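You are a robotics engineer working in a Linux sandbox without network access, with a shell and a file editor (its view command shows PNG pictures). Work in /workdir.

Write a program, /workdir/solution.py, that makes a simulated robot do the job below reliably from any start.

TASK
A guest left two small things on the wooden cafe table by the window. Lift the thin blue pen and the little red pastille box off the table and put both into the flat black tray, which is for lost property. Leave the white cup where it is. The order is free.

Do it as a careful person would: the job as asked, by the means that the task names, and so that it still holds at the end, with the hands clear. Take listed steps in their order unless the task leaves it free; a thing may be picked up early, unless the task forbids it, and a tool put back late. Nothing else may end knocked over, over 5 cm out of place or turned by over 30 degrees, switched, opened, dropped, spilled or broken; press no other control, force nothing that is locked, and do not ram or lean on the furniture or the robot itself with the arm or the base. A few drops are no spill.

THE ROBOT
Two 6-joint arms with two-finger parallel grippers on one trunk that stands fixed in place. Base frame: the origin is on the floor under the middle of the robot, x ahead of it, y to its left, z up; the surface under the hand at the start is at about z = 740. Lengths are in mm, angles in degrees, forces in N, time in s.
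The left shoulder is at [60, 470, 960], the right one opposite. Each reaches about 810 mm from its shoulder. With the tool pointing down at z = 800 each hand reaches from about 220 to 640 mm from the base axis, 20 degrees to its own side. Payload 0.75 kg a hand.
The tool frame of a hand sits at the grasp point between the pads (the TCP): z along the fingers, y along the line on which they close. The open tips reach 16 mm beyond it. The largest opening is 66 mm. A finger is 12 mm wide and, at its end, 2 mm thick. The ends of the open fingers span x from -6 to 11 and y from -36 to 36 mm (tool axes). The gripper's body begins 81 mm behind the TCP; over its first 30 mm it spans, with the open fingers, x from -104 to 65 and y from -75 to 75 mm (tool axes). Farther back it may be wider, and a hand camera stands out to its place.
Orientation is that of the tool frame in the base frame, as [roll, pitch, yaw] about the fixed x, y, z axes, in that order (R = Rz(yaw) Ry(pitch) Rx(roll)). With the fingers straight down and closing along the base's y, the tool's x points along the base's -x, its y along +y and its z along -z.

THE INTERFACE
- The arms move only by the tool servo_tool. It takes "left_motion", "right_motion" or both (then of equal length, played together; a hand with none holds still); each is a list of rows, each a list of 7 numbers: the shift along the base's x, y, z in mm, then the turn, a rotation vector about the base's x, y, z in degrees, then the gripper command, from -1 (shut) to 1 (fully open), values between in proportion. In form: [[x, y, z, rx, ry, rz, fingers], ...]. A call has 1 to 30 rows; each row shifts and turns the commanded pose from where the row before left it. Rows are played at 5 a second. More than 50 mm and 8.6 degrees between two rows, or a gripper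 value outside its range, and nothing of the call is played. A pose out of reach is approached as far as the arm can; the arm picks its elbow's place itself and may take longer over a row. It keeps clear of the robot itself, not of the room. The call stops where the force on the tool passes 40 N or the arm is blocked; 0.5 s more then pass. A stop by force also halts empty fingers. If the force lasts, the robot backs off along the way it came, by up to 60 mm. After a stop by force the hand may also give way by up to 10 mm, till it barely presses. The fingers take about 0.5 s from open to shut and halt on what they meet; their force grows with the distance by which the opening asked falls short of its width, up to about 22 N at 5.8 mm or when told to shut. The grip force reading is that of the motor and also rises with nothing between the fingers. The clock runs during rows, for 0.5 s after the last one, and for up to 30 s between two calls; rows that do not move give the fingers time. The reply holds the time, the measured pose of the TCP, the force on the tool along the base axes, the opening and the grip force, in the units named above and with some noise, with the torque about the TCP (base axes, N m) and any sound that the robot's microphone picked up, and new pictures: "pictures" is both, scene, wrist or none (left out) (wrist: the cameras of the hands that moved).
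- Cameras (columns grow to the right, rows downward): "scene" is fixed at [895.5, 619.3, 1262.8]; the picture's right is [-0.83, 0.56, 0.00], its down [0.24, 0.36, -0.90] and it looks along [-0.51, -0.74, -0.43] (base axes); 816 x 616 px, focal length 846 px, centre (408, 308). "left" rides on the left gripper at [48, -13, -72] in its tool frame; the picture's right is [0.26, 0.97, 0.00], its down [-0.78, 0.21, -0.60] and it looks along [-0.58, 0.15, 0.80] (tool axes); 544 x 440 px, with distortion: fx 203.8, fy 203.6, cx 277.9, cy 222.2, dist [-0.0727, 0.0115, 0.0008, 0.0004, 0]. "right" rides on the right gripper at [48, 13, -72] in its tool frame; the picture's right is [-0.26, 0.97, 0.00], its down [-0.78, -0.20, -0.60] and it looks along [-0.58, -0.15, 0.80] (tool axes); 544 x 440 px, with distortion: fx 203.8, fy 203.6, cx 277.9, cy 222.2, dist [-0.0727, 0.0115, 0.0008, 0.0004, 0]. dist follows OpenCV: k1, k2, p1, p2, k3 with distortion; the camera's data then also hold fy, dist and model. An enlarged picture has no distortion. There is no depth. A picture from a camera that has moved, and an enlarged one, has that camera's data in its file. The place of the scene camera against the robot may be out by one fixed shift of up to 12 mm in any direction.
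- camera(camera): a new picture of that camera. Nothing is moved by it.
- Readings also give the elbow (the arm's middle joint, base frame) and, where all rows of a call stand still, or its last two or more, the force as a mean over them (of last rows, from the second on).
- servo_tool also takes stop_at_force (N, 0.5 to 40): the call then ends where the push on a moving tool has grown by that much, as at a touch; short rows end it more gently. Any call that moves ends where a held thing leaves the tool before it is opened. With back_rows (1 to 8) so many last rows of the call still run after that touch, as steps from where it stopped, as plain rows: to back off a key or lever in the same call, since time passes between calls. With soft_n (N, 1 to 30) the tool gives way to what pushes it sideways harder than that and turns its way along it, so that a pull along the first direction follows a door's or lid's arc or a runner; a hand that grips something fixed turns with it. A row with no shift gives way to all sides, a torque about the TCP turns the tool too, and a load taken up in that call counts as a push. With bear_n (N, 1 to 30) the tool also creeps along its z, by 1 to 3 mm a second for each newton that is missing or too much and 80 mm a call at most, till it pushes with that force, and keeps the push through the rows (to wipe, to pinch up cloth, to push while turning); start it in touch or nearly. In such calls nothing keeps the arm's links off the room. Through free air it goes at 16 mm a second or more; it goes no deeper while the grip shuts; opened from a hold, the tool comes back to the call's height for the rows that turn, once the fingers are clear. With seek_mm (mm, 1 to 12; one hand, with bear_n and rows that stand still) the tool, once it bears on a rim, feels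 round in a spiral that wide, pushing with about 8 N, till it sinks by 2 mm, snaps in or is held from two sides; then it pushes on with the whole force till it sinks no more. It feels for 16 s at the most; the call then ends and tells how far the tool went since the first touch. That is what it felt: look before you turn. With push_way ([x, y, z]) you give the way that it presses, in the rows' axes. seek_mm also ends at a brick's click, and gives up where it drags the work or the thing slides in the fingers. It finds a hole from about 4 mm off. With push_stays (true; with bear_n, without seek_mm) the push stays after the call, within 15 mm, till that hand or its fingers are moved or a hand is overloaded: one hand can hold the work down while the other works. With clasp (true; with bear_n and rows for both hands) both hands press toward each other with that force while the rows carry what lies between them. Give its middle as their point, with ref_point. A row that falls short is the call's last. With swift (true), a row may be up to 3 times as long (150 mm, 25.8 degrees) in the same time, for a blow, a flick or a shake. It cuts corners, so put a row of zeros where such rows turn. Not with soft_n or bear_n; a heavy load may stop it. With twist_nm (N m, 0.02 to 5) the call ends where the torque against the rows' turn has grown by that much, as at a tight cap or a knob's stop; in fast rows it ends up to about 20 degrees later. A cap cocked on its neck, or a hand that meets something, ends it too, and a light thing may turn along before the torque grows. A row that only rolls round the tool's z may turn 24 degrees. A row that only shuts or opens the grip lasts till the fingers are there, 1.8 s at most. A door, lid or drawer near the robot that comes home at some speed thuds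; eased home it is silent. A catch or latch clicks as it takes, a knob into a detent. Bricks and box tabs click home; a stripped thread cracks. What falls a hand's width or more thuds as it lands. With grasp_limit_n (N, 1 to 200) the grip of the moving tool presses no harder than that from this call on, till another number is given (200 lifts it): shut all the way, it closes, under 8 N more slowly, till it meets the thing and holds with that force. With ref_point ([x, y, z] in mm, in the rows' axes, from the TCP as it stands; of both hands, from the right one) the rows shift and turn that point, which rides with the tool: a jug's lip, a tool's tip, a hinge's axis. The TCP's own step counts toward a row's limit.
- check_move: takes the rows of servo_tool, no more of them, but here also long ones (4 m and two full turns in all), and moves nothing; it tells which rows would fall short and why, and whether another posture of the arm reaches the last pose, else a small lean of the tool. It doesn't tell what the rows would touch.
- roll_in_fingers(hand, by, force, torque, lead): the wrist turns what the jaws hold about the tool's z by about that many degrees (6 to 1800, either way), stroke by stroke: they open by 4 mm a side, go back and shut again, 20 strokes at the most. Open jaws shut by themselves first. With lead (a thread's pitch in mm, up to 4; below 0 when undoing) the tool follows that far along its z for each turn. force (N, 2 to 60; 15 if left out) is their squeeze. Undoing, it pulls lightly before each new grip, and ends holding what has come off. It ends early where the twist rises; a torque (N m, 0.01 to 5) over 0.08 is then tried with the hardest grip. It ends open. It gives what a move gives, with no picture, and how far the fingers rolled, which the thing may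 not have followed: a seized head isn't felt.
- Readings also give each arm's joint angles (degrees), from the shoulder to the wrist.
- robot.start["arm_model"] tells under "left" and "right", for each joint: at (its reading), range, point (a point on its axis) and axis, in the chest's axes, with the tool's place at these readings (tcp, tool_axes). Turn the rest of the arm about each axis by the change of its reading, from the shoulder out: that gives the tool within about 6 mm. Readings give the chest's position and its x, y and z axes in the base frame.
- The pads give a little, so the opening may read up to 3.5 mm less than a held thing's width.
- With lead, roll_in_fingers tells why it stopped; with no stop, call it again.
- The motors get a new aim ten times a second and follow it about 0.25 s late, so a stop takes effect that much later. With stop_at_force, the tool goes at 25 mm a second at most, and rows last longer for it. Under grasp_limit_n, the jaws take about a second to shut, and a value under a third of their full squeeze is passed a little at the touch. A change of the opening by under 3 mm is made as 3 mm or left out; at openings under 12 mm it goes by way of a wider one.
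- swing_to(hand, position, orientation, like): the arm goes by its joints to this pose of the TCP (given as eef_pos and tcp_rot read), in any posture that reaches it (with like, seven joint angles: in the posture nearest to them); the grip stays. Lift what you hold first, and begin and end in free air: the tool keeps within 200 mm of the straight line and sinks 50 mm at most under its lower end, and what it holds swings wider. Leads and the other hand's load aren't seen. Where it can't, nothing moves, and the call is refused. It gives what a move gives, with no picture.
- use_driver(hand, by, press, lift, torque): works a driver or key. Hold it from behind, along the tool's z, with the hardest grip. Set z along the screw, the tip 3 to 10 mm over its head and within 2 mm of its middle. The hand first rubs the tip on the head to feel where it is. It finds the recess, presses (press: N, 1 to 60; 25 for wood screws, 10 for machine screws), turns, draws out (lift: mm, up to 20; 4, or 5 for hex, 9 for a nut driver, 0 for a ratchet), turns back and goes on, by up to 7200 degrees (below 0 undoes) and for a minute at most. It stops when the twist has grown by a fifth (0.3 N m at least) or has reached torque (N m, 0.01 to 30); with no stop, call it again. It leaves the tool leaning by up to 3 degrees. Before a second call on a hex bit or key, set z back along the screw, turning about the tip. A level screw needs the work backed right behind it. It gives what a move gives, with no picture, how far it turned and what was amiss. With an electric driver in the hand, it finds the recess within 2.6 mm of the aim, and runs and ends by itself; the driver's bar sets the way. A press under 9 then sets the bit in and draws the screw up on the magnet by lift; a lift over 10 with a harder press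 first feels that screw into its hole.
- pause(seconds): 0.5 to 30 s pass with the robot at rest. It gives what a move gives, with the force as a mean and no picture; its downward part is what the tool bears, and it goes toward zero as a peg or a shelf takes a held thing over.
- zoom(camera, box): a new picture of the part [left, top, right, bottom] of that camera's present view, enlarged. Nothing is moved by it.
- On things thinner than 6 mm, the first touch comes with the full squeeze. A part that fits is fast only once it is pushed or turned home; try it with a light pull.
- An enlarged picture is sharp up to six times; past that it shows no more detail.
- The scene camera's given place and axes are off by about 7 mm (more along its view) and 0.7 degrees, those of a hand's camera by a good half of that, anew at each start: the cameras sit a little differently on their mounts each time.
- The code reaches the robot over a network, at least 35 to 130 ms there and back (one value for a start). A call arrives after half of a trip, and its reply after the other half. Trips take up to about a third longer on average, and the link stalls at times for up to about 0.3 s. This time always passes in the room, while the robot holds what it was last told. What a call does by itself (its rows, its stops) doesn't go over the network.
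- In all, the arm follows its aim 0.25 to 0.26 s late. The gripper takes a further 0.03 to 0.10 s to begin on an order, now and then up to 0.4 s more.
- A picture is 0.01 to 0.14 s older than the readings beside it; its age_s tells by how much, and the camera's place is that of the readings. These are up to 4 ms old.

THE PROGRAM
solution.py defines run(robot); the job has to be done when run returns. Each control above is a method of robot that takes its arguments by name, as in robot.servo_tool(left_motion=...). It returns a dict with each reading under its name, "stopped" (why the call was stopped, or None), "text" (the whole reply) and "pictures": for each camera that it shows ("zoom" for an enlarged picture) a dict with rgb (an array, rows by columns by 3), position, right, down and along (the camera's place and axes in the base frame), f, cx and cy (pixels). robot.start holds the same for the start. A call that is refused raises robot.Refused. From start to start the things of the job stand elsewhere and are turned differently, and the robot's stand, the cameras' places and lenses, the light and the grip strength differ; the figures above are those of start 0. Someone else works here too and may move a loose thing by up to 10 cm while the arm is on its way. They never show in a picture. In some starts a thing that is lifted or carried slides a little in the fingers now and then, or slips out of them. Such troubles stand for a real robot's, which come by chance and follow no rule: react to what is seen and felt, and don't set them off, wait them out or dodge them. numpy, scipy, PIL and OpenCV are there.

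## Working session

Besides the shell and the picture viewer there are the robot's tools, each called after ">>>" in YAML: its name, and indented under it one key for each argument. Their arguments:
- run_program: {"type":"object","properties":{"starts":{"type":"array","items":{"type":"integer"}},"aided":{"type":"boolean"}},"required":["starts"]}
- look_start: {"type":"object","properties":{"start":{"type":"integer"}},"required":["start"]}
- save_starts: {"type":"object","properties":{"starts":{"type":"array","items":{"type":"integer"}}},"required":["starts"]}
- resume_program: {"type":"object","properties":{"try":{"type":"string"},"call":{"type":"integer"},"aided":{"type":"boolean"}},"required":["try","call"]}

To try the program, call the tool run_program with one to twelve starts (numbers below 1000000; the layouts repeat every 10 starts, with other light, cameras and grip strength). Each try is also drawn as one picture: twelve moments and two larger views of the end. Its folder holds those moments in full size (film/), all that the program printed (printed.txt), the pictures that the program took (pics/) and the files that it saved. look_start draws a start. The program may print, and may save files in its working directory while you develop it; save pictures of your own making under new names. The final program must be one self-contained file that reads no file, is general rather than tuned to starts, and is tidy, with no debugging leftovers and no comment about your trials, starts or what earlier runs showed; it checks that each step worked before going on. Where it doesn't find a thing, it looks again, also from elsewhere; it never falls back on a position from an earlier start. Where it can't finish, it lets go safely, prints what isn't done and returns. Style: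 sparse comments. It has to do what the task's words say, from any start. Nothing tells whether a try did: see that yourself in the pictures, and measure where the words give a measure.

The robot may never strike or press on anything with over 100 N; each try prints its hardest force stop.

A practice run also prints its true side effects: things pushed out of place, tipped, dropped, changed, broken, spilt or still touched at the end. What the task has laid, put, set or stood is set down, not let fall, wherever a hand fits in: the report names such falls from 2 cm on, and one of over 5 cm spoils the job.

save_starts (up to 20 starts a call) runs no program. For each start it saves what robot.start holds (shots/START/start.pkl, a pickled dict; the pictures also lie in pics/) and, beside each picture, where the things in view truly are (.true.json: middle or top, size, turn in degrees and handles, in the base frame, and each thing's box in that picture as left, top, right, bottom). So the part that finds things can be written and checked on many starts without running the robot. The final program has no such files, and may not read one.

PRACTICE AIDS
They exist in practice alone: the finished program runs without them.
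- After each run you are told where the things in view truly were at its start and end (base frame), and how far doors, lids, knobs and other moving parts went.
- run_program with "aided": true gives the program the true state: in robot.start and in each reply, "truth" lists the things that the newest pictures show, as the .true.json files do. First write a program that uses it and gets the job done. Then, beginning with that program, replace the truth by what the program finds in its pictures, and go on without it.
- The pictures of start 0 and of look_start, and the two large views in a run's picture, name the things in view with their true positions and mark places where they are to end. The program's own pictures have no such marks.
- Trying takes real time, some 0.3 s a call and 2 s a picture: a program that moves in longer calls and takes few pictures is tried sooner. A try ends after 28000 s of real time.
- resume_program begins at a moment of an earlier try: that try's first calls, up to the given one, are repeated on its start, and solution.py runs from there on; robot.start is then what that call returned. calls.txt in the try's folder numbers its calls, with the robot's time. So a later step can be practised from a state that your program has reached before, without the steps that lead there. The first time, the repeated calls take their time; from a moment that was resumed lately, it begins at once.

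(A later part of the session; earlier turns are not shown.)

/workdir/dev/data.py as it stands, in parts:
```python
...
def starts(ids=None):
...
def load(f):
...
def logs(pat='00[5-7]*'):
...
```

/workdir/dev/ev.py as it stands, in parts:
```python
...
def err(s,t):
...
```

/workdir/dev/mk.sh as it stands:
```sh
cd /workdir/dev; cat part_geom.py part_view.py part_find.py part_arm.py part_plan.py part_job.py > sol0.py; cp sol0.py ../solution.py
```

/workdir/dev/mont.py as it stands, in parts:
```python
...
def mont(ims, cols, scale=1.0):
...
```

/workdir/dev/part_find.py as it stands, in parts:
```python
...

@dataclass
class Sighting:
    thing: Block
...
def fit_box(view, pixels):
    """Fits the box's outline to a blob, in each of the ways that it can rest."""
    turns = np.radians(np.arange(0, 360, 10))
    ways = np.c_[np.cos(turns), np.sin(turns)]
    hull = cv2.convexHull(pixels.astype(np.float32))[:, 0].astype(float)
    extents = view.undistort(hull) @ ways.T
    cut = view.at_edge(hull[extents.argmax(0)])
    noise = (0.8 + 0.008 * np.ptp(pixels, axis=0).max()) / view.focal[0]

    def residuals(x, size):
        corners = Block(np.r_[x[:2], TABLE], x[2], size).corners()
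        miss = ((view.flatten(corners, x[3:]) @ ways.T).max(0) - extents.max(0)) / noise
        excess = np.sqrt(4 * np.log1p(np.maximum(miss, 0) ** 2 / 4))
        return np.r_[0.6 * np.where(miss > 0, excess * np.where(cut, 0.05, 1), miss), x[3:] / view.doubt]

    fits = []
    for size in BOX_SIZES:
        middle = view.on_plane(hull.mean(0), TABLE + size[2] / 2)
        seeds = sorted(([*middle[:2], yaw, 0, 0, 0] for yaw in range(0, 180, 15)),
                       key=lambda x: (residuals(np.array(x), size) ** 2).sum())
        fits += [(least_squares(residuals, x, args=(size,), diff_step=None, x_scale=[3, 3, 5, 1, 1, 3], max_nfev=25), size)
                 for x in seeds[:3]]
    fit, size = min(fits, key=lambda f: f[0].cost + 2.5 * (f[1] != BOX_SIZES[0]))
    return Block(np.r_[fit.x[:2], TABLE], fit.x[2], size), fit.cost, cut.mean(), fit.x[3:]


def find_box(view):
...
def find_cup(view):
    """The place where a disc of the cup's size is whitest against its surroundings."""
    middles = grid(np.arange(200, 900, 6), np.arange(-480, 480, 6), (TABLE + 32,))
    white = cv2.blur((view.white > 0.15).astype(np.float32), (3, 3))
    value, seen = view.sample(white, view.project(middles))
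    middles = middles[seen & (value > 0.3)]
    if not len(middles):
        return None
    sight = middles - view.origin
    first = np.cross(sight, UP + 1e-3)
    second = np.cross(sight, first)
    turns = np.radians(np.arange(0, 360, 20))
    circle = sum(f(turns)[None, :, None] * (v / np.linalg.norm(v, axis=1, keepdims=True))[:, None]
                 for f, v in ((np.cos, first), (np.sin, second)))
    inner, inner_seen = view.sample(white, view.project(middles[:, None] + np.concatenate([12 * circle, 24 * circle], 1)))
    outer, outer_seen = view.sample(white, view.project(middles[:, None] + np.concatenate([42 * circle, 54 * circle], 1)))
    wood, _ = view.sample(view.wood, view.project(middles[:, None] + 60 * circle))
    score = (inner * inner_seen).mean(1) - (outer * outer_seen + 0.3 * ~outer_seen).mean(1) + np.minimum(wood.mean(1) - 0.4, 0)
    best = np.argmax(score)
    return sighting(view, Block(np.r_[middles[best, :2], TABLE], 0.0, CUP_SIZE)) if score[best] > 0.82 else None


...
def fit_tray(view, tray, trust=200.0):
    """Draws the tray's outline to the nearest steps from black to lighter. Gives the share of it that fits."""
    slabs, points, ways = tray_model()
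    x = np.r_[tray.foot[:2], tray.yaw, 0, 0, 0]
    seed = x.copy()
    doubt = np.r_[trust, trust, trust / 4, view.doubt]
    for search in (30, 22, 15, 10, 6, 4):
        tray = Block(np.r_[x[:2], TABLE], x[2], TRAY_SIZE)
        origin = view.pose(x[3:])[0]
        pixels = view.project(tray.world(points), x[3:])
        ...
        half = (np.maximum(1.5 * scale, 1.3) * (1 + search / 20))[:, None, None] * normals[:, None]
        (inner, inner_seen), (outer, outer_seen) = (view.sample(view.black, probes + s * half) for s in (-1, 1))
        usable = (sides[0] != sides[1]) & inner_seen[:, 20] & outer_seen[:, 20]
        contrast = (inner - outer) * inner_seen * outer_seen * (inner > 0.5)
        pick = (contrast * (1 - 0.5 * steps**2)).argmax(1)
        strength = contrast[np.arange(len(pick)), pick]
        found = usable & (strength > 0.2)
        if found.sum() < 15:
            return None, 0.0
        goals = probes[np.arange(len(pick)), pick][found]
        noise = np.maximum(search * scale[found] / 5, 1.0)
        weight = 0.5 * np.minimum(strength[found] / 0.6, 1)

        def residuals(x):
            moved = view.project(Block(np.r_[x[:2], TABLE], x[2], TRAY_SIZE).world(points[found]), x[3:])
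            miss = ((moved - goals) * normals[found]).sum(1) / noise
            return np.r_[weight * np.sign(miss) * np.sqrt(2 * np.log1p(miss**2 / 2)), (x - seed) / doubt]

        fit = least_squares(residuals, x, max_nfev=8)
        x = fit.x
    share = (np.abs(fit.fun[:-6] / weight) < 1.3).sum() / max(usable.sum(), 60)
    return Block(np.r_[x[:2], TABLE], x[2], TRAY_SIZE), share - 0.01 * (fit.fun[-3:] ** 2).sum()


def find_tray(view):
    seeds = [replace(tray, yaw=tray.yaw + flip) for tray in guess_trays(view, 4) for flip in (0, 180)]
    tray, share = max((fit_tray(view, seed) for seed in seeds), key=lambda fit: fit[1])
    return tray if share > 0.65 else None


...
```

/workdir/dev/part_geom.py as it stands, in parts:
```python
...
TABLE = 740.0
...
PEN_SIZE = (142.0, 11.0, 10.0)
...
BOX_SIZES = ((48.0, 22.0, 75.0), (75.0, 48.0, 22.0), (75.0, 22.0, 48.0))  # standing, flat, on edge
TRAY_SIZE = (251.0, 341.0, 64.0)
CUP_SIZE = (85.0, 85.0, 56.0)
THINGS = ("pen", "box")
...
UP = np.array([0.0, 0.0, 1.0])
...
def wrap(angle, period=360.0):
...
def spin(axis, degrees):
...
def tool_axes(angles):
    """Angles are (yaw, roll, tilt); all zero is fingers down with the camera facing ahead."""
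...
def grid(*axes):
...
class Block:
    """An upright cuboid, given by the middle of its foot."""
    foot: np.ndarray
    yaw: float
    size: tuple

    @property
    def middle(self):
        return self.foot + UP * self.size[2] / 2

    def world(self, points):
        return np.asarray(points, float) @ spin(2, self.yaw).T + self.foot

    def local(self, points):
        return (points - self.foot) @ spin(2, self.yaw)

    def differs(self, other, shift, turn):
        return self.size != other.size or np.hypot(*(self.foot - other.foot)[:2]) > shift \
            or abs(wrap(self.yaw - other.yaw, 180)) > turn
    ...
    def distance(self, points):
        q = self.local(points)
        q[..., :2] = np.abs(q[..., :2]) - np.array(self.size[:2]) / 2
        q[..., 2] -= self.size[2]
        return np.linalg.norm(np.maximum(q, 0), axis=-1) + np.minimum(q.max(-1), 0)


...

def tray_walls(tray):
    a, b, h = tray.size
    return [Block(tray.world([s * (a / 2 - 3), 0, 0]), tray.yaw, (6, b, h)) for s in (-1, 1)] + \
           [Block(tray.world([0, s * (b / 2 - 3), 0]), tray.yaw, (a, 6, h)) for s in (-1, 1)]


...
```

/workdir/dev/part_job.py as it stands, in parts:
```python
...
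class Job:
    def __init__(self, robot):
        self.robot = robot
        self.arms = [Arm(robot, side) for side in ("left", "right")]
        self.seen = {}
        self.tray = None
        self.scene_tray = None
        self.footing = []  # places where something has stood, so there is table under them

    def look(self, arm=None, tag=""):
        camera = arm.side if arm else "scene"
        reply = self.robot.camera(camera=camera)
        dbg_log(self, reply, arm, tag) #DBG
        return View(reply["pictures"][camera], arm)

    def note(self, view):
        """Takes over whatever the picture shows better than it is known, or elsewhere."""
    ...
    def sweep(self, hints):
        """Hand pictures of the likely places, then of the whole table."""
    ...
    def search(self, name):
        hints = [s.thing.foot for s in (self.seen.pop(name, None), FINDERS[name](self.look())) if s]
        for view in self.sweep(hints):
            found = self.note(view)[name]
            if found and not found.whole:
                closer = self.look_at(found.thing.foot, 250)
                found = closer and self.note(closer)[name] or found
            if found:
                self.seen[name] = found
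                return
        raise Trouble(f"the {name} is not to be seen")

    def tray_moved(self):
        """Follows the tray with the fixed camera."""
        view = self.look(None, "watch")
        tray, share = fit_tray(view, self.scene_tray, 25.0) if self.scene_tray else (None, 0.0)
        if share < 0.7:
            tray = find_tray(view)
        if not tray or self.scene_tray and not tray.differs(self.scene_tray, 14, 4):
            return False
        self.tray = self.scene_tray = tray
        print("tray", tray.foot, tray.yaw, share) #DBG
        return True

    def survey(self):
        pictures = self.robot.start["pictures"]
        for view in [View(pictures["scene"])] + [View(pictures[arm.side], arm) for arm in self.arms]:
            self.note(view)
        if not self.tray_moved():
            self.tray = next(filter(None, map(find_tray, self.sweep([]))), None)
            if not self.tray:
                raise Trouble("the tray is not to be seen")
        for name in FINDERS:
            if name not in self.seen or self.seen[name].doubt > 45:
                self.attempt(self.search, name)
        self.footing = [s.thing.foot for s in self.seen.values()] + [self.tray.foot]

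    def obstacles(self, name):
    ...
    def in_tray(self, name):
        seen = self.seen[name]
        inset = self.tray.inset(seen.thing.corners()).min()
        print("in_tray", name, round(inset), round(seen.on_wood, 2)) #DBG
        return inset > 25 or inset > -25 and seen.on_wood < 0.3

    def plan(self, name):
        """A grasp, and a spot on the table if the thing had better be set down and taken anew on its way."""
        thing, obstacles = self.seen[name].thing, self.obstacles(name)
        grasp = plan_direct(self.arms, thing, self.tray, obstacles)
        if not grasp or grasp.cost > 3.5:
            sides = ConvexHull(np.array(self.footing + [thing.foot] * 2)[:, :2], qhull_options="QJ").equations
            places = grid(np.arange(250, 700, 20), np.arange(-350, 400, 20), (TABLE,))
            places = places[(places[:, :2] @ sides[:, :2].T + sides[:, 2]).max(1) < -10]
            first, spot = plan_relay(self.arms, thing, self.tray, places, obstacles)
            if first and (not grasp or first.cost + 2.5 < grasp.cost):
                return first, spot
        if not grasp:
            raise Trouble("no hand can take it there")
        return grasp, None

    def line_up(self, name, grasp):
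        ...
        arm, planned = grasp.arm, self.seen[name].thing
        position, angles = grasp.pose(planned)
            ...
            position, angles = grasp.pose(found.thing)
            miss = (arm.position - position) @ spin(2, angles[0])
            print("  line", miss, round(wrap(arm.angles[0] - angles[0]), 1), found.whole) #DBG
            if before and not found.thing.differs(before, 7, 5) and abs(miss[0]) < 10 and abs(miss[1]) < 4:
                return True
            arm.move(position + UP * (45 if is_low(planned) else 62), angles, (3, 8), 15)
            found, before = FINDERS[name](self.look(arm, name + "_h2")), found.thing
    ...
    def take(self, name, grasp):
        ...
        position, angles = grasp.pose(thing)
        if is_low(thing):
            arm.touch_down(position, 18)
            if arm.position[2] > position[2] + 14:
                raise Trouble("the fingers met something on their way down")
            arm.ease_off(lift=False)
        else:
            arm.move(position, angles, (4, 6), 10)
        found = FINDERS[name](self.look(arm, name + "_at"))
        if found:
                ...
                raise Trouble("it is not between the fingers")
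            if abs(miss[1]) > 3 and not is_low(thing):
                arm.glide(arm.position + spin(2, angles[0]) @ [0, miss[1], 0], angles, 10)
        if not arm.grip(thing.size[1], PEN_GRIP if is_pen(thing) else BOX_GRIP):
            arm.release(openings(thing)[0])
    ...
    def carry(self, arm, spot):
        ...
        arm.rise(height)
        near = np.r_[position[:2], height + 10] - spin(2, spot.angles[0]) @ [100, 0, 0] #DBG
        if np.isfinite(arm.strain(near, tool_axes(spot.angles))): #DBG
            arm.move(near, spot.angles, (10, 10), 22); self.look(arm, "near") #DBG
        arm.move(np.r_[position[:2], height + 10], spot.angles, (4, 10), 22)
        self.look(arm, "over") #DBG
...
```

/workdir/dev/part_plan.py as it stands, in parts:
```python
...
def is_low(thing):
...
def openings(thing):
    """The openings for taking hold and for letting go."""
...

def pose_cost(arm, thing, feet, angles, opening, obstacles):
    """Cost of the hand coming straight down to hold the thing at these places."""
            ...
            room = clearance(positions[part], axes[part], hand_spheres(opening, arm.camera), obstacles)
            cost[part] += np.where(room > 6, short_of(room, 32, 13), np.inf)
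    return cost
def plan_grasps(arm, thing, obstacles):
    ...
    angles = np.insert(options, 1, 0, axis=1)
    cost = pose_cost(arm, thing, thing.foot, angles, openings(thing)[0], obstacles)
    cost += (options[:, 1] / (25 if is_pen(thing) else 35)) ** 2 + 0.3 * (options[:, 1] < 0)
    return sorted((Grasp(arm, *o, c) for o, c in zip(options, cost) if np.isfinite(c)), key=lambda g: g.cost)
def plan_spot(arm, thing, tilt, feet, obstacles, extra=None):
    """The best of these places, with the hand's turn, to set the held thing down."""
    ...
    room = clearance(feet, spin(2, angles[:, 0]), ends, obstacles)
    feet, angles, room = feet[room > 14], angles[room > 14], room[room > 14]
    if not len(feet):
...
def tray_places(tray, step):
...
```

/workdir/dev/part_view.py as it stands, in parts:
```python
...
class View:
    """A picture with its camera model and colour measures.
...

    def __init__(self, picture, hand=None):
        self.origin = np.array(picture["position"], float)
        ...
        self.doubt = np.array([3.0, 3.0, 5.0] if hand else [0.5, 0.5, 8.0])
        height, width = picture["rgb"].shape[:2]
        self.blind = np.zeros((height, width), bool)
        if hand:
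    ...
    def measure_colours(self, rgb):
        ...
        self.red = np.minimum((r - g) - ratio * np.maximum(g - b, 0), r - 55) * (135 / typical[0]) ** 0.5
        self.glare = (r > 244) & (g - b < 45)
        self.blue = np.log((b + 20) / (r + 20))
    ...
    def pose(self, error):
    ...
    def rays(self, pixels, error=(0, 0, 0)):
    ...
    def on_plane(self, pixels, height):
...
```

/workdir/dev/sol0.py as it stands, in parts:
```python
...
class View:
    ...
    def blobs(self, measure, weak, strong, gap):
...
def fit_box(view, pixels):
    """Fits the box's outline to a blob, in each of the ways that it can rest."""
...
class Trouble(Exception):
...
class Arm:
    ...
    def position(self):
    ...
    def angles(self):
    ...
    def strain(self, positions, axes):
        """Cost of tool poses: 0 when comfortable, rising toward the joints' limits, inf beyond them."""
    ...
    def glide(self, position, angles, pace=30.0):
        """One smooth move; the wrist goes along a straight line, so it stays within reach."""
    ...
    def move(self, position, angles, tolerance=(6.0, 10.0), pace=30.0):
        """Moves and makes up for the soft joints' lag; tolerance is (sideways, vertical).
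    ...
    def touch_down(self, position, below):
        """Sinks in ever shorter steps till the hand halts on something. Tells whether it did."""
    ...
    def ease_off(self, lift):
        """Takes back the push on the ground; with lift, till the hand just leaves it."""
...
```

```bash
cd /workdir/dev; python3 - <<'E'
def sub(f,*pairs):
    s=open(f).read()
    for a,b in pairs:
        assert a in s,(f,a)
        s=s.replace(a,b)
    open(f,'w').write(s)
sub('part_geom.py',
("CUP_SIZE = (85.0, 85.0, 56.0)","CUP_SIZE = (76.0, 76.0, 56.0)"),
('''    """An upright cuboid, given by the middle of its foot."""''','''    """An upright cuboid with rounded corners, given by the middle of its foot."""'''),
("    size: tuple\n","    size: tuple\n    radius: float = 0.0\n"),
("""    @property
    def middle(self):
        return self.foot + UP * self.size[2] / 2

""",""),
("""        q[..., :2] = np.abs(q[..., :2]) - np.array(self.size[:2]) / 2
        q[..., 2] -= self.size[2]
        return np.linalg.norm(np.maximum(q, 0), axis=-1) + np.minimum(q.max(-1), 0)
""","""        flat = np.abs(q[..., :2]) - np.array(self.size[:2]) / 2 + self.radius
        gaps = np.stack([signed_length(flat) - self.radius, q[..., 2] - self.size[2]], -1)
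        return signed_length(gaps)
"""),
("@dataclass\nclass Block:","""def signed_length(gaps):
    return np.linalg.norm(np.maximum(gaps, 0), axis=-1) + np.minimum(gaps.max(-1), 0)


@dataclass
class Block:"""),
("""def tray_walls(tray):
    a, b, h = tray.size
    return [Block(tray.world([s * (a / 2 - 3), 0, 0]), tray.yaw, (6, b, h)) for s in (-1, 1)] + \\
           [Block(tray.world([0, s * (b / 2 - 3), 0]), tray.yaw, (a, 6, h)) for s in (-1, 1)]
""","""def tray_walls(tray, thickness=16.0):
    a, b, h = tray.size
    return [Block(tray.world([s * (a / 2 - 3), 0, 0]), tray.yaw, (thickness, b, h)) for s in (-1, 1)] + \\
           [Block(tray.world([0, s * (b / 2 - 3), 0]), tray.yaw, (a, thickness, h)) for s in (-1, 1)]
"""))
sub('part_view.py',
("def __init__(self, picture, hand=None):","def __init__(self, picture, hand=None, known_error=None):"),
("""        height, width = picture["rgb"].shape[:2]
""","""        if known_error is not None:
            self.origin, self.axes = self.pose(known_error)
            self.doubt /= 20
        height, width = picture["rgb"].shape[:2]
"""),
("self.glare = (r > 244) & (g - b < 45)","self.glare = (r > 244) & (g - b < 45) & (cv2.GaussianBlur(r - g, (0, 0), 2) > 25)  # overexposed red"))
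sub('part_find.py',
("0.0, CUP_SIZE))","0.0, CUP_SIZE, CUP_SIZE[0] / 2))"),
("            return None, 0.0\n","            return tray, 0.0, x[3:]\n"),
("share - 0.01 * (fit.fun[-3:] ** 2).sum()\n","share - 0.01 * (fit.fun[-3:] ** 2).sum(), x[3:]\n"),
("tray, share = max((fit_tray","tray, share, _ = max((fit_tray"),
("Gives the share of it that fits.","Also gives the share that fits and the pose error."))
sub('part_plan.py',
("def pose_cost(arm, thing, feet, angles, opening, obstacles):","def pose_cost(arm, thing, feet, angles, opening, obstacles, least_room=4.0):"),
("np.where(room > 6,","np.where(room > least_room,"),
("openings(thing)[0], obstacles)\n    cost += (options","openings(thing)[0], obstacles, -15.0)\n    cost += (options"),
("room[room > 14]","room[room > 10]"),("feet[room > 14], angles[room > 14]","feet[room > 10], angles[room > 10]"))
sub('part_job.py',
("        self.scene_tray = None\n","        self.scene_error = None\n"),
("""        return View(reply["pictures"][camera], arm)""","""        return View(reply["pictures"][camera], arm, None if arm else self.scene_error)"""),
("""        tray, share = fit_tray(view, self.scene_tray, 25.0) if self.scene_tray else (None, 0.0)
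        if share < 0.7:
            tray = find_tray(view)
        if not tray or self.scene_tray and not tray.differs(self.scene_tray, 14, 4):
            return False
        self.tray = self.scene_tray = tray
""","""        tray, share, _ = fit_tray(view, self.tray, 25.0)
        if share < 0.7 or tray.differs(self.tray, 12, 3):
            tray = find_tray(view)
        if not tray or not tray.differs(self.tray, 12, 3):
            return False
        self.tray = tray
"""),
("""        for view in [View(pictures["scene"])] + [View(pictures[arm.side], arm) for arm in self.arms]:
            self.note(view)
        if not self.tray_moved():
            self.tray = next(filter(None, map(find_tray, self.sweep([]))), None)
            if not self.tray:
                raise Trouble("the tray is not to be seen")
""","""        scene = View(pictures["scene"])
        for view in [scene] + [View(pictures[arm.side], arm) for arm in self.arms]:
            self.note(view)
        self.tray = find_tray(scene)
        if self.tray:
            self.tray, _, self.scene_error = fit_tray(scene, self.tray)
        else:
            self.tray = next(filter(None, map(find_tray, self.sweep([]))), None)
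        if not self.tray:
            raise Trouble("the tray is not to be seen")
        print("tray", self.tray.foot, self.tray.yaw) #DBG
"""),
("+ [self.tray.foot]\n","+ list(self.tray.world(grid((-70, 70), (-110, 110), (0,))))\n"),
("""ConvexHull(np.array(self.footing + [thing.foot] * 2)[:, :2], qhull_options="QJ")""","""ConvexHull(np.array(self.footing + [thing.foot])[:, :2])"""),
("""            miss = (arm.position - position) @ spin(2, angles[0])
            print("  line\"""","""            position += spin(2, angles[0]) @ [-0.4 * max(grasp.tilt, 0), 0, 45 if is_low(planned) else 65]
            miss = (arm.position - position) @ spin(2, angles[0])
            print("  line\""""),
("arm.move(position + UP * (45 if is_low(planned) else 62), angles, (3, 8), 15)","arm.move(position, angles, (3, 8), 15)"),
("""        if is_low(thing):
            arm.touch_down(position, 18)
            if arm.position[2] > position[2] + 14:
                raise Trouble("the fingers met something on their way down")
            arm.ease_off(lift=False)
        else:
            arm.move(position, angles, (4, 6), 10)
""","""        touched = arm.touch_down(position, 18 if is_low(thing) else 0)
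        if arm.position[2] > position[2] + 14:
            raise Trouble("the fingers met something on their way down")
        if touched:
            arm.ease_off(lift=False)
"""),
("""        if found:
            miss = (grasp""","""        if found and (found.whole or abs(wrap(found.thing.yaw - thing.yaw, 180)) < 12):
            miss = (grasp"""),
("""            if abs(miss[1]) > 3 and not is_low(thing):
                arm.glide(arm.position + spin(2, angles[0]) @ [0, miss[1], 0], angles, 10)
""",""),
("""        near = np.r_[position[:2], height + 10] - spin(2, spot.angles[0]) @ [100, 0, 0] #DBG
        if np.isfinite(arm.strain(near, tool_axes(spot.angles))): #DBG
            arm.move(near, spot.angles, (10, 10), 22); self.look(arm, "near") #DBG
""",""),
("""        print("in_tray", name, round(inset), round(seen.on_wood, 2)) #DBG
""","""        if inset > -60: print("in_tray", name, round(inset), round(seen.on_wood, 2)) #DBG
"""))
E
sh mk.sh; cat > t.py <<'E'
from ev import *
import pickle
for e in logs('010_start3'):
    if e['tag'].startswith('box'):
        s=find_box(view(e)); print(e['name'],err(s,e['T']['box']),s.info[:2])
err_=None
for e in logs('010_start0'):
    if e['side']!='scene': continue
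    v=View(e['pic'],None,err_)
    if err_ is None: t,sh,err_=fit_tray(v,find_tray(v))
    else: f,sh,_=fit_tray(v,t,25.); print((f.foot-t.foot)[:2],round(sh,2),end=' ')
print()
rng=np.random.default_rng(1)
for s in range(10):
    st=pickle.load(open(f'/workdir/shots/{s}/start.pkl','rb')); robot=types.SimpleNamespace(start=st)
    T=next(starts([s]))['T']; out=f'{s}'
    for k in range(4):
        W={n:Block(np.r_[t['centre'][:2]+rng.normal(0,12 if k else 0,2),TABLE],t['yaw']+rng.normal(0,3 if k else 0),dict(pen=PEN_SIZE,box=BOX_SIZES[0],tray=TRAY_SIZE,cup=CUP_SIZE)[n],38*(n=='cup')) for n,t in T.items()}
        j=Job(robot); j.tray=W.pop('tray'); j.seen={n:Sighting(b,10) for n,b in W.items()}
        j.footing=[b.foot for b in W.values()]+list(j.tray.world(grid((-70, 70), (-110, 110), (0,))))
        out+=' |'
        for name in THINGS:
            for leg in range(3):
                try: g,rel=j.plan(name)
                except Trouble: out+=' FAIL'; break
                out+=f' {name[0]}{g.arm.side[0].upper()}{g.tilt:.0f}:{g.cost:.1f}'+('>' if rel else '')
                sp=rel or plan_spot(g.arm,j.seen[name].thing,g.tilt,tray_places(j.tray,10),j.obstacles(name))
                j.seen[name]=Sighting(sp.thing,10)
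                if not rel: break
    print(out)
E
time python3 t.py
```

```text
10s3_12_box_h1 [-14.3 -18.9  12.9] (np.float64(11.629408554988725), np.float64(0.0))
10s3_13_box_h2 [  3.1 -18.6   0.9] (np.float64(3.1114817084239133), np.float64(0.3611111111111111))
10s3_14_box_h2 [ -4.1 -18.1   2.4] (np.float64(3.451012346225643), np.float64(0.0))
10s3_15_box_h2 [ -4.  -17.9   2. ] (np.float64(3.4858796996346078), np.float64(0.0))
10s3_16_box_at [  8.3 -30.   78.9] (np.float64(16.54348613209171), np.float64(0.2777777777777778))
10s3_21_box_left [ -5.  -20.1  -1.5] (np.float64(2.8690260837982318), np.float64(0.4444444444444444))
[0.  0.1] 0.94 [-0.  0.] 0.96 [ 0.1 -0.2] 0.87 [-0.  -0.1] 0.87 [-0.2 -0.2] 0.88 [-0.2 -0.2] 0.96 [-0.3  0. ] 0.94 [-0.3  0.1] 0.96 [-0.2  0.1] 0.94 [-0.1 -0.5] 0.82 [-0.1 -0.3] 0.82 [-0.6  0.1] 0.96 
0 | pL20:3.2 bR30:4.1 | pL30:3.9 bR0:3.0> bL30:2.2 | pL25:2.7 bR0:2.2> bL25:1.6 | pL30:4.2 bR30:3.9
1 | pL35:5.2 bL30:2.1 | pL20:3.4 bL20:1.9 | pL40:7.3 bL30:2.6 | pL20:4.6 bL40:1.9
2 | pL0:0.1 bL25:0.6 | pL0:0.0 bL20:0.3 | pL0:0.0 bL0:0.0 | pL0:0.1 bL20:1.0
3 | pL10:0.6 bL30:1.1 | pL10:0.4 bL30:1.0 | pL10:0.7 bL25:0.7 | pL20:1.7 bL40:1.9
4 | pL0:1.4 bR0:1.8> bL10:1.5 | pL0:3.9 bR0:2.4> bL20:2.3 | pL0:1.8 bR0:1.1> bL20:0.6 | pL0:3.6 bR0:1.2> bL20:1.1
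5 | pL25:2.7 bR10:3.5> bL25:1.0 | pL25:2.4 bR10:2.6> bL25:1.1 | pL10:2.1 bR10:2.6> bL20:0.9 | pL20:2.8 bR10:4.0> bL25:2.1
6 | pL-10:1.0 bR25:1.3> bL25:0.5 | pL-10:0.9 bR30:1.4> bL20:0.3 | pL20:1.4 bL25:3.4 | pL-10:1.0 bR30:3.6> bL20:0.5
7 | pR20:2.4 bR20:1.4 | pL20:1.8 bR35:1.7 | pR25:1.7 bR20:1.3 | pL25:2.5 bR35:1.8
8 | pL30:5.7 bL25:1.4 | pL40:7.9 bL30:2.7 | pL35:7.6 bL30:3.9 | pL35:5.9 bL30:1.7
9 | pL20:1.4 bR20:0.6 | pL20:1.0 bR25:2.4 | pL20:1.3 bR25:2.3 | pL20:1.2 bR20:0.5
real	1m13.198s
user	1m13.755s
sys	0m0.224s
```

```bash
cd /workdir/dev; cat > t.py <<'E'
from ev import *
ims=[]
for e in logs('010_start3'):
    if e['tag'] not in ('box_h1','box_at'): continue
    v=view(e); im=e['pic']['rgb'][...,::-1].copy(); 
    m=np.dstack([v.glare*255,(v.red>20)*255,(v.red>38)*255]).astype(np.uint8); m[v.blind]//=3
    for meas in (v.red,np.maximum(v.red,25*v.glare)):
      for p in v.blobs(meas,20,38,5):
        if len(p)<300: continue
        b,mis,cut,er=fit_box(v,p); print(e['name'],len(p),b.yaw,mis,cut,er)
        cv2.polylines(im,[cv2.convexHull(p.astype(np.int32))],True,(0,255,0),1)
    ims+=[im[40:300,170:400],m[40:300,170:400]]
cv2.imwrite('m1.png',mont([cv2.resize(i,None,fx=2,fy=2,interpolation=cv2.INTER_NEAREST) for i in ims],4,1.0))
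E
python3 t.py
```

```text
10s3_12_box_h1 1831 103.85445385535355 11.629408554988725 0.0 [ 1.5 -3.9 -4.2]
10s3_12_box_h1 2218 85.0517362034951 16.84624012596042 0.0 [  5.1  -3.9 -14.1]
10s3_16_box_at 13304 -10.10792859730254 16.54348613209171 0.2777777777777778 [ 0.5 -5.9 -9.9]
10s3_16_box_at 426 89.52156695150403 16.220833773829103 0.5555555555555556 [ 6.4 -2.2 -7.9]
10s3_16_box_at 14127 163.4007276381524 18.011069318121237 0.5555555555555556 [ -0.3   1.4 -16. ]
```

View /workdir/dev/m1.png

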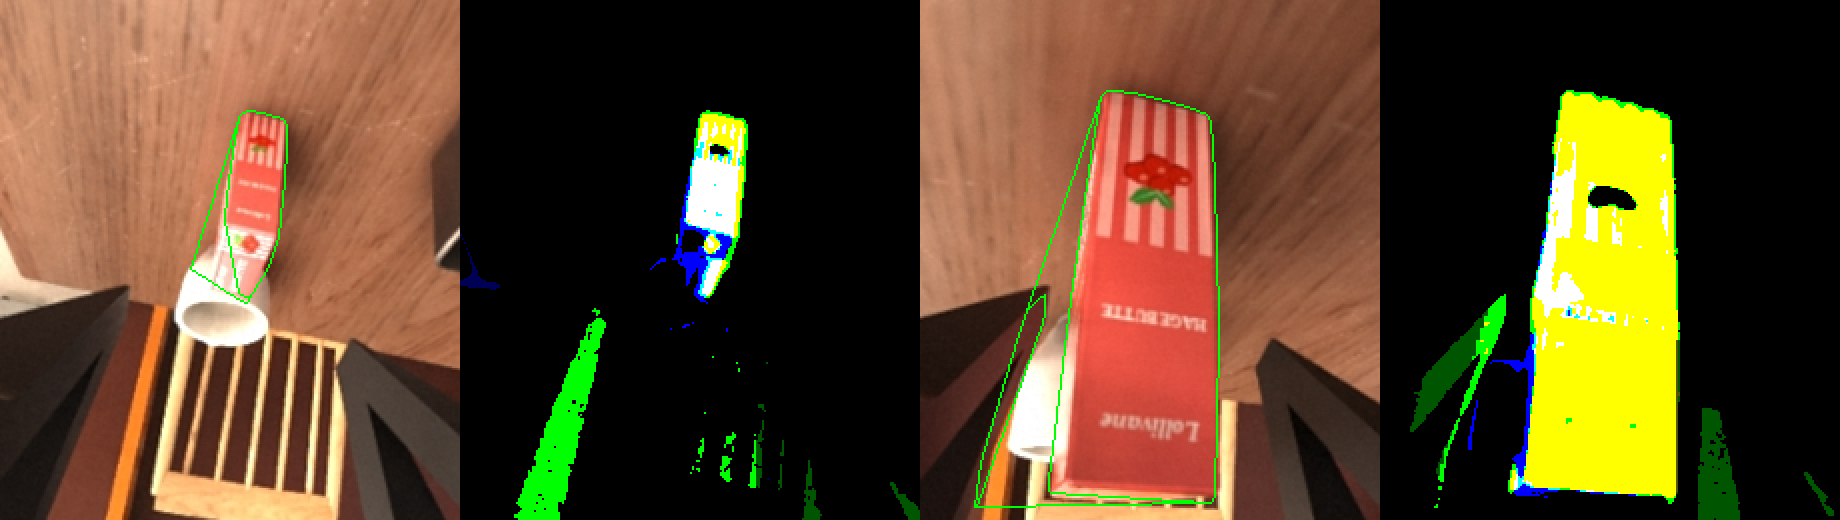

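```bash
cd /workdir/dev; cat > sub.py <<'E'
def sub(f,*pairs):
    s=open(f).read()
    for a,b in pairs:
        assert a in s,(f,a)
        s=s.replace(a,b)
    open(f,'w').write(s)
E
python3 - <<'E'
from sub import sub
sub('part_view.py',
("self.glare = (r > 244) & (g - b < 45) & (cv2.GaussianBlur(r - g, (0, 0), 2) > 25)  # overexposed red",
"""glare = (r > 244) & (g - b < 45) & (cv2.GaussianBlur(r - g, (0, 0), 2) > 20)  # overexposed red
        self.glare = cv2.morphologyEx(glare.astype(np.uint8), cv2.MORPH_OPEN, np.ones((3, 3), np.uint8))"""))
sub('part_find.py',
("""    fits = []
    for size in BOX_SIZES:
        middle = view.on_plane(hull.mean(0), TABLE + size[2] / 2)
        seeds = sorted(([*middle[:2], yaw, 0, 0, 0] for yaw in range(0, 180, 15)),
                       key=lambda x: (residuals(np.array(x), size) ** 2).sum())
        fits += [(least_squares(residuals, x, args=(size,), diff_step=None, x_scale=[3, 3, 5, 1, 1, 3], max_nfev=25), size)
                 for x in seeds[:3]]
""","""    shadow = (view.on_plane(hull, TABLE) - view.origin)[:, :2]
    nearest = shadow[np.linalg.norm(shadow, axis=1).argmin()]
    ahead = view.rays(pixels.mean(0))[:2]
    ahead /= np.linalg.norm(ahead) + 1e-9
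    fits = []
    for size in BOX_SIZES:
        places = (view.on_plane(hull.mean(0), TABLE + size[2] / 2)[:2], view.origin[:2] + ahead * (nearest @ ahead + 20))
        for place in places:
            seeds = sorted((np.r_[place, yaw, 0, 0, 0] for yaw in range(0, 180, 15)), key=lambda x: (residuals(x, size) ** 2).sum())
            fits += [(least_squares(residuals, x, args=(size,), x_scale=[3, 3, 5, 1, 1, 3], max_nfev=25), size) for x in seeds[:2]]
"""))
E
sh mk.sh; cat > t.py <<'E'
from ev import *
R={}; t0=time.time(); n=0
for e in list(logs('0[01][05-7]*'))+list(starts()):
    if e['side']=='scene' or not (e['tag'] in ('box_h1','box_h2','box_at','box_left','endview') or e['side']=='right' and e['tag']=='start'): continue
    s=find_box(view(e)); n+=1
    x=err(s,e['T']['box']) if s else None
    R.setdefault(e['tag'],[]).append('%.0f,%.0f,%.0f/%.0f%s%s'%(*x,s.info[0],'' if s.whole else 'c','' if s.thing.size==BOX_SIZES[0] else '!') if s else 'X')
for k,x in R.items(): print(k,*x,sep='  ')
print((time.time()-t0)/n)
E
python3 t.py
```

```text
box_h1  5,-4,-0/2  -13,-2,-3/2  2,-6,-1/2  -2,11,-10/3  6,7,3/1  -5,-2,-3/1  11,5,2/2  8,-11,4/1  -3,-17,1/4  -9,5,-3/1  13,3,-2/3  -3,-9,6/2  5,-8,-8/1  -6,2,-1/1  7,-9,-2/1  -11,-12,14/10
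box_h2  -1,-1,-1/1  -5,-2,-2/2  3,-6,-1/1  -3,10,-10/3  6,8,3/1  -2,-1,-3/1  12,7,3/2  6,-7,5/0  -2,-16,1/4  -10,4,-3/1  8,0,1/1  4,-8,6/1  5,-6,-5/2  -4,1,-2/1  6,-8,-1/1  3,-19,1/3c  -3,-17,1/5  -4,-18,2/3
box_at  -1,-0,-1/3c  -3,-1,1/7  0,-4,-1/1  -2,10,-11/2c  5,8,3/1  -0,-1,-4/1c  12,7,3/1  6,-6,6/0  1,-15,8/5c  -10,4,-3/1  7,1,5/3  7,-8,6/1  4,-5,-5/1  -5,2,-2/1c  3,-8,-0/1  8,-30,79/16c
box_left  -8,-0,-2/0c  4,-0,-4/1  -8,-1,2/2  -6,5,-9/2  -6,3,3/1  10,1,-4/1  -2,0,3/2c  13,-5,4/1  -2,-18,1/3  -7,3,-1/2  9,3,-1/1  -5,-4,5/2  -9,-4,-3/2  -9,6,-1/2  -3,-8,-1/1  -5,-20,-2/3c
endview  -12,4,-4/0c  0,-3,1/1  -10,9,-7/4  -19,3,7/1  9,-7,0/1  -12,-10,3/4  6,0,8/2  7,-1,-3/4  14,5,-6/3  -6,17,7/3  -18,-3,-2/2
start  -2,20,1/4c  -0,-3,2/1  -11,-9,-9/4c  -4,2,-2/2  3,-9,1/2  6,9,1/1  6,-9,-5/2  -3,-9,2/3  -14,-5,-4/8  -1,-1,-2/3  1,18,-0/2  -2,0,1/1  5,0,3/2  -4,0,-1/5  10,-20,4/1  8,9,2/1  2,-9,-4/1  -7,-8,3/2  -19,-4,-4/1  16,-3,-4/2
0.23074901964246614
```

```bash
cd /workdir/dev; python3 - <<'E'
from sub import sub
s=open('part_find.py').read()
old=s[s.index("    shadow = (view.on_plane"):s.index("    fit, size = min(fits")]
sub('part_find.py',(old,"""    fits = []
    for size in BOX_SIZES:
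        place = view.on_plane(hull.mean(0), TABLE + size[2] / 2)[:2]
        seeds = sorted((np.r_[place, yaw, 0, 0, 0] for yaw in range(0, 180, 15)), key=lambda x: (residuals(x, size) ** 2).sum())
        fits += [(least_squares(residuals, x, args=(size,), x_scale=[3, 3, 5, 1, 1, 3], max_nfev=25), size) for x in seeds[:3]]
"""))
E
sh mk.sh
```

```text
(no output)
```

>>> run_program:
  starts: [5,1,8,4,7]
  aided: true

```text
start 5: the program ran to its end; ended at 242 s after 212 calls; force stops 0; side effects: none; picture: runs/011_start5/film.png
truly, at the start (base frame, mm): pen middle [314.0, 168.0, 745.0], turned -6.0 degrees; letter tray middle [706.0, 176.0, 772.0], turned -92.0 degrees; rosehip pastille box middle [469.0, -64.0, 777.0], turned -163.0 degrees; espresso cup middle [520.0, -157.0, 768.0], turned -90.0 degrees
truly, at the end (base frame, mm): pen middle [657.0, 193.0, 749.0], turned 21.0 degrees; letter tray middle [705.0, 178.0, 772.0], turned -93.0 degrees; rosehip pastille box middle [614.0, 238.0, 781.0], turned 21.0 degrees; espresso cup middle [520.0, -157.0, 768.0], turned -90.0 degrees
tray [711.3 175.7 740. ] 267.1664503851517
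pen left [310.4 185.2 740. ] -5 20.0 3.1 (142.0, 11.0, 10.0) False
  line [-37.7  10.7  82.2] 0.5 True
  line [ 2.2  2.9 -0.6] 0.5 True
  at [ 0.2 -1.6 -2.5] True
  width 8.7
  spot [665.  188.6 743.5] [-10.6 -46.8   3.5] [ 20.7 -16.   20. ] 1.9
  down [ 1.2 -1.4  0.9]
in_tray pen 32 0.06
box right [466.4 -74.6 740. ] 18 20.0 5.1 (48.0, 22.0, 75.0) True
  line [-35.5  -9.3  57.7] 1.8 True
  line [-1.8 -0.1 -0.5] -0.0 True
  at [ 1.5 -0.   1.6] False
  width 21.4
  spot [430.  10. 740.] [ 179.4 -272.7    0. ] [93.8  0.  20. ] 0.5
  down [ 0.5  0.9 -2.6]
box left [433.1   5.  740. ] 273 20.0 2.4 (48.0, 22.0, 75.0) False
  line [-25.4   7.3  54.4] -1.5 True
  line [-7.6 -0.7  0.1] -0.4 True
  at [4.8 0.  0.2] True
  width 21.4
  spot [625.5 233.  743.5] [-53.1 -88.5   3.5] [20.7  0.  20. ] 2.2
  down [ 0.3 -0.7 -1.2]
in_tray box 43 0.11
in_tray pen 28 0.06
in_tray box 45 0.07
The pen and the pastille box are in the tray.

start 1: the program ran to its end; ended at 252 s after 224 calls; force stops 0; side effects: none; picture: runs/011_start1/film.png
truly, at the start (base frame, mm): pen middle [363.0, 272.0, 745.0], turned 19.0 degrees; letter tray middle [687.0, 120.0, 772.0], turned 2.0 degrees; rosehip pastille box middle [313.0, -34.0, 777.0], turned -116.0 degrees; espresso cup middle [470.0, -175.0, 768.0], turned -90.0 degrees
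truly, at the end (base frame, mm): pen middle [644.0, 165.0, 748.0], turned 109.0 degrees; letter tray middle [687.0, 120.0, 772.0], turned 2.0 degrees; rosehip pastille box middle [703.0, 197.0, 781.0], turned -25.0 degrees; espresso cup middle [470.0, -175.0, 768.0], turned -90.0 degrees
tray [701.8 123.4 740. ] 2.0662713415559653
pen left [350.2 286.2 740. ] 197 40.0 6.5 (142.0, 11.0, 10.0) False
  line [-49.3  -9.7  60.2] 0.0 True
pen left [370.1 211.5 740. ] -176 40.0 6.4 (142.0, 11.0, 10.0) False
  line [-50.8  -2.7  71.5] -1.0 True
  line [-0.1 -1.2 -3.3] 0.3 True
  at [-1.2  0.2  0.9] True
  width 8.7
  spot [710.  191.4 743.5] [10.6 67.6  3.5] [-28.4   8.   40. ] 2.7
  down [ 1.1  0.3 98.9]
  spot [647.5 157.9 743.5] [-53.1  36.4   3.5] [-73.4   0.   40. ] 6.3
  down [ 2.2 -1.2 -2.7]
in_tray pen 49 0.5
box left [310.2 -32.4 740. ] 246 40.0 3.4 (48.0, 22.0, 75.0) False
box left [311.6 -38.4 740. ] 243 40.0 6.0 (75.0, 22.0, 48.0) False
  line [-53.1   7.5  39.2] -2.2 True
box left [307.  -36.7 740. ] 241 40.0 3.3 (48.0, 22.0, 75.0) False
box left [309.1 -35.9 740. ] 241 40.0 6.0 (75.0, 22.0, 48.0) False
  line [-67.2  19.2  36.7] -7.4 True
box left [308.  -35.6 740. ] 242 40.0 3.3 (48.0, 22.0, 75.0) False
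box left [304.3 -35.3 740. ] 244 40.0 6.0 (75.0, 22.0, 48.0) False
box left [302.1 -46.6 740. ] 241 40.0 3.3 (48.0, 22.0, 75.0) False
box left [306.4 -34.9 740. ] 243 40.0 6.0 (75.0, 22.0, 48.0) False
in_tray pen 52 0.05
box left [313.7 -37.2 740. ] 249 40.0 3.4 (48.0, 22.0, 75.0) False
  line [-74.8  -7.7  34.5] 7.5 True
  line [21.  -1.4 -0.2] -2.5 False
  line [-13.5  -1.   -3.5] 2.3 True
  line [10.1  1.1  0.5] -2.8 False
  line [-9.  -0.9 -6.1] 3.0 True
  line [4.6 1.4 4.1] -2.5 False
  at [-4.2  0.7  0.9] True
  width 21.3
  spot [710.  191.4 743.5] [10.6 67.6  3.5] [-28.4   0.   40. ] 1.5
  down [ 2.  -0.5  5.9]
in_tray box 81 0.5
in_tray pen 51 0.05
in_tray box 77 0.08
The pen and the pastille box are in the tray.

start 8: the program ran to its end; ended at 160 s after 153 calls; force stops 0; side effects: none; picture: runs/011_start8/film.png
truly, at the start (base frame, mm): pen middle [358.0, 274.0, 745.0], turned -89.0 degrees; letter tray middle [720.0, 224.0, 772.0], turned 149.0 degrees; rosehip pastille box middle [320.0, -49.0, 777.0], turned 176.0 degrees; espresso cup middle [547.0, -121.0, 768.0], turned -90.0 degrees
truly, at the end (base frame, mm): pen middle [701.0, 148.0, 748.0], turned 171.0 degrees; letter tray middle [720.0, 224.0, 772.0], turned 149.0 degrees; rosehip pastille box middle [677.0, 217.0, 781.0], turned 155.0 degrees; espresso cup middle [547.0, -121.0, 768.0], turned -90.0 degrees
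tray [731.9 212.8 740. ] 150.0678231230745
pen left [370.7 270.5 740. ] 95 40.0 8.3 (142.0, 11.0, 10.0) False
  line [-47.2  -7.8  58.6] 0.9 True
  line [-3.3 -2.5 -0.9] -0.3 True
  at [-2.4  0.6  1.8] True
  width 8.5
  spot [702.2 139.8 743.5] [-10.6  78.1   3.5] [ -5.9 -16.   40. ] 4.5
  down [ 0.7 -1.1  7. ]
in_tray pen 48 0.5
box left [334.4 -45.2 740. ] 352 30.0 2.2 (48.0, 22.0, 75.0) False
  line [-24.4  21.2  49. ] -8.2 True
  line [ 1.5 -3.6  0.2] 1.5 True
  at [ 2.3 -0.1  1. ] True
  width 21.4
  spot [682.2 211.4 743.5] [42.4 26.   3.5] [-20.9   0.   30. ] 1.3
  down [ 1.1  0.4 -7.9]
in_tray box 57 0.05
in_tray pen 13 0.05
in_tray box 57 0.05
The pen and the pastille box are in the tray.

start 4: the program ran to its end; ended at 238 s after 233 calls; force stops 0; side effects: none; picture: runs/011_start4/film.png
truly, at the start (base frame, mm): pen middle [287.0, 145.0, 745.0], turned -77.0 degrees; letter tray middle [628.0, 100.0, 772.0], turned 12.0 degrees; rosehip pastille box middle [333.0, -189.0, 777.0], turned -171.0 degrees; espresso cup middle [520.0, -251.0, 768.0], turned -90.0 degrees
truly, at the end (base frame, mm): pen middle [636.0, 160.0, 748.0], turned 53.0 degrees; letter tray middle [623.0, 104.0, 772.0], turned 12.0 degrees; rosehip pastille box middle [564.0, 202.0, 781.0], turned 37.0 degrees; espresso cup middle [520.0, -251.0, 768.0], turned -90.0 degrees
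tray [641.8 112.  740. ] 11.474348064811425
pen left [284.7 194.7 740. ] 276 0.0 1.9 (142.0, 11.0, 10.0) False
  line [-22.   -6.1  81.8] 3.4 True
pen left [294.3 158.6 740. ] -88 10.0 1.5 (142.0, 11.0, 10.0) False
  line [ 6.2 -1.  85.1] -0.5 True
  line [-9.6  9.7 -2. ] 0.9 True
  line [-3.9 -1.8 -1.9] 0.3 True
  at [ 5.6 -0.6  2.2] True
  width 8.9
  spot [634.6 147.7 743.5] [-0.  36.4  3.5] [ 43.4 -24.   10. ] 1.2
  down [ 3.2 -1.3 -3.5]
in_tray pen 56 0.05
box right [ 328.4 -180.9  740. ] 10 0.0 1.8 (48.0, 22.0, 75.0) True
  line [ 6.1 -5.  62.8] 1.9 True
  line [-2.2  3.1 -0.2] -0.5 True
  at [ 1.6 -1.1  0.7] False
  width 21.4
  spot [330. -90. 740.] [-345.8 -135.9    0. ] [108.5   0.    0. ] 0.1
  down [  0.8   1.2 -12.4]
box left [ 322.2 -101.   740. ] 289 20.0 2.0 (48.0, 22.0, 75.0) False
  line [-26.1 -14.8  54.2] 9.8 True
  line [ 0.4 -4.7 -0.7] -1.1 True
  line [ 0.3 -1.5 -0.5] -0.1 True
  at [ 3.4 -0.3  1. ] True
  width 21.4
  spot [570.2 198.3 743.5] [-53.1  98.9   3.5] [28.4  0.  20. ] 1.4
  down [ 2.3 -1.9  3.1]
in_tray box 40 0.11
in_tray pen 51 0.05
in_tray box 43 0.11
The pen and the pastille box are in the tray.

start 7: the program ran to its end; ended at 161 s after 148 calls; force stops 0; side effects: none; picture: runs/011_start7/film.png
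truly, at the start (base frame, mm): pen middle [292.0, 102.0, 745.0], turned -110.0 degrees; letter tray middle [571.0, 14.0, 772.0], turned 128.0 degrees; rosehip pastille box middle [318.0, -232.0, 777.0], turned 142.0 degrees; espresso cup middle [414.0, -271.0, 768.0], turned -90.0 degrees
truly, at the end (base frame, mm): pen middle [528.0, -23.0, 748.0], turned -170.0 degrees; letter tray middle [571.0, 14.0, 772.0], turned 128.0 degrees; rosehip pastille box middle [486.0, 15.0, 781.0], turned -124.0 degrees; espresso cup middle [414.0, -271.0, 768.0], turned -90.0 degrees
tray [563.1  18.4 740. ] 127.54740830821929
pen left [262.5 102.7 740. ] 254 25.0 4.3 (142.0, 11.0, 10.0) False
  line [-24.5 -27.8  76.1] -3.7 True
pen right [299.4 106.2 740. ] 78 20.0 1.9 (142.0, 11.0, 10.0) False
  line [-38.7  -2.4  75.7] 4.2 True
  line [ 1.3 -6.8 -0.4] 0.1 True
  line [ 1.2 -0.6 -3.7] 0.2 True
  at [-2.4  3.9  0.1] True
  width 8.5
  spot [532.4 -18.6 743.5] [-10.6  46.8   3.5] [14.2 16.  20. ] 0.9
  down [0.3 0.9 0.1]
in_tray pen 61 0.05
box right [ 326.1 -226.4  740. ] 324 30.0 1.7 (48.0, 22.0, 75.0) False
  line [-40.8  -0.3  56.8] -4.3 True
  line [3.3 2.7 3.3] 0.4 True
  at [-5.5  0.4  2.1] False
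  width 21.3
  spot [493.6  31.9 743.5] [53.1 46.8  3.5] [59.2  0.  30. ] 0.7
  down [ 0.4  0.8 -6.7]
in_tray box 57 0.26
in_tray pen 48 0.05
in_tray box 72 0.06
The pen and the pastille box are in the tray.
```

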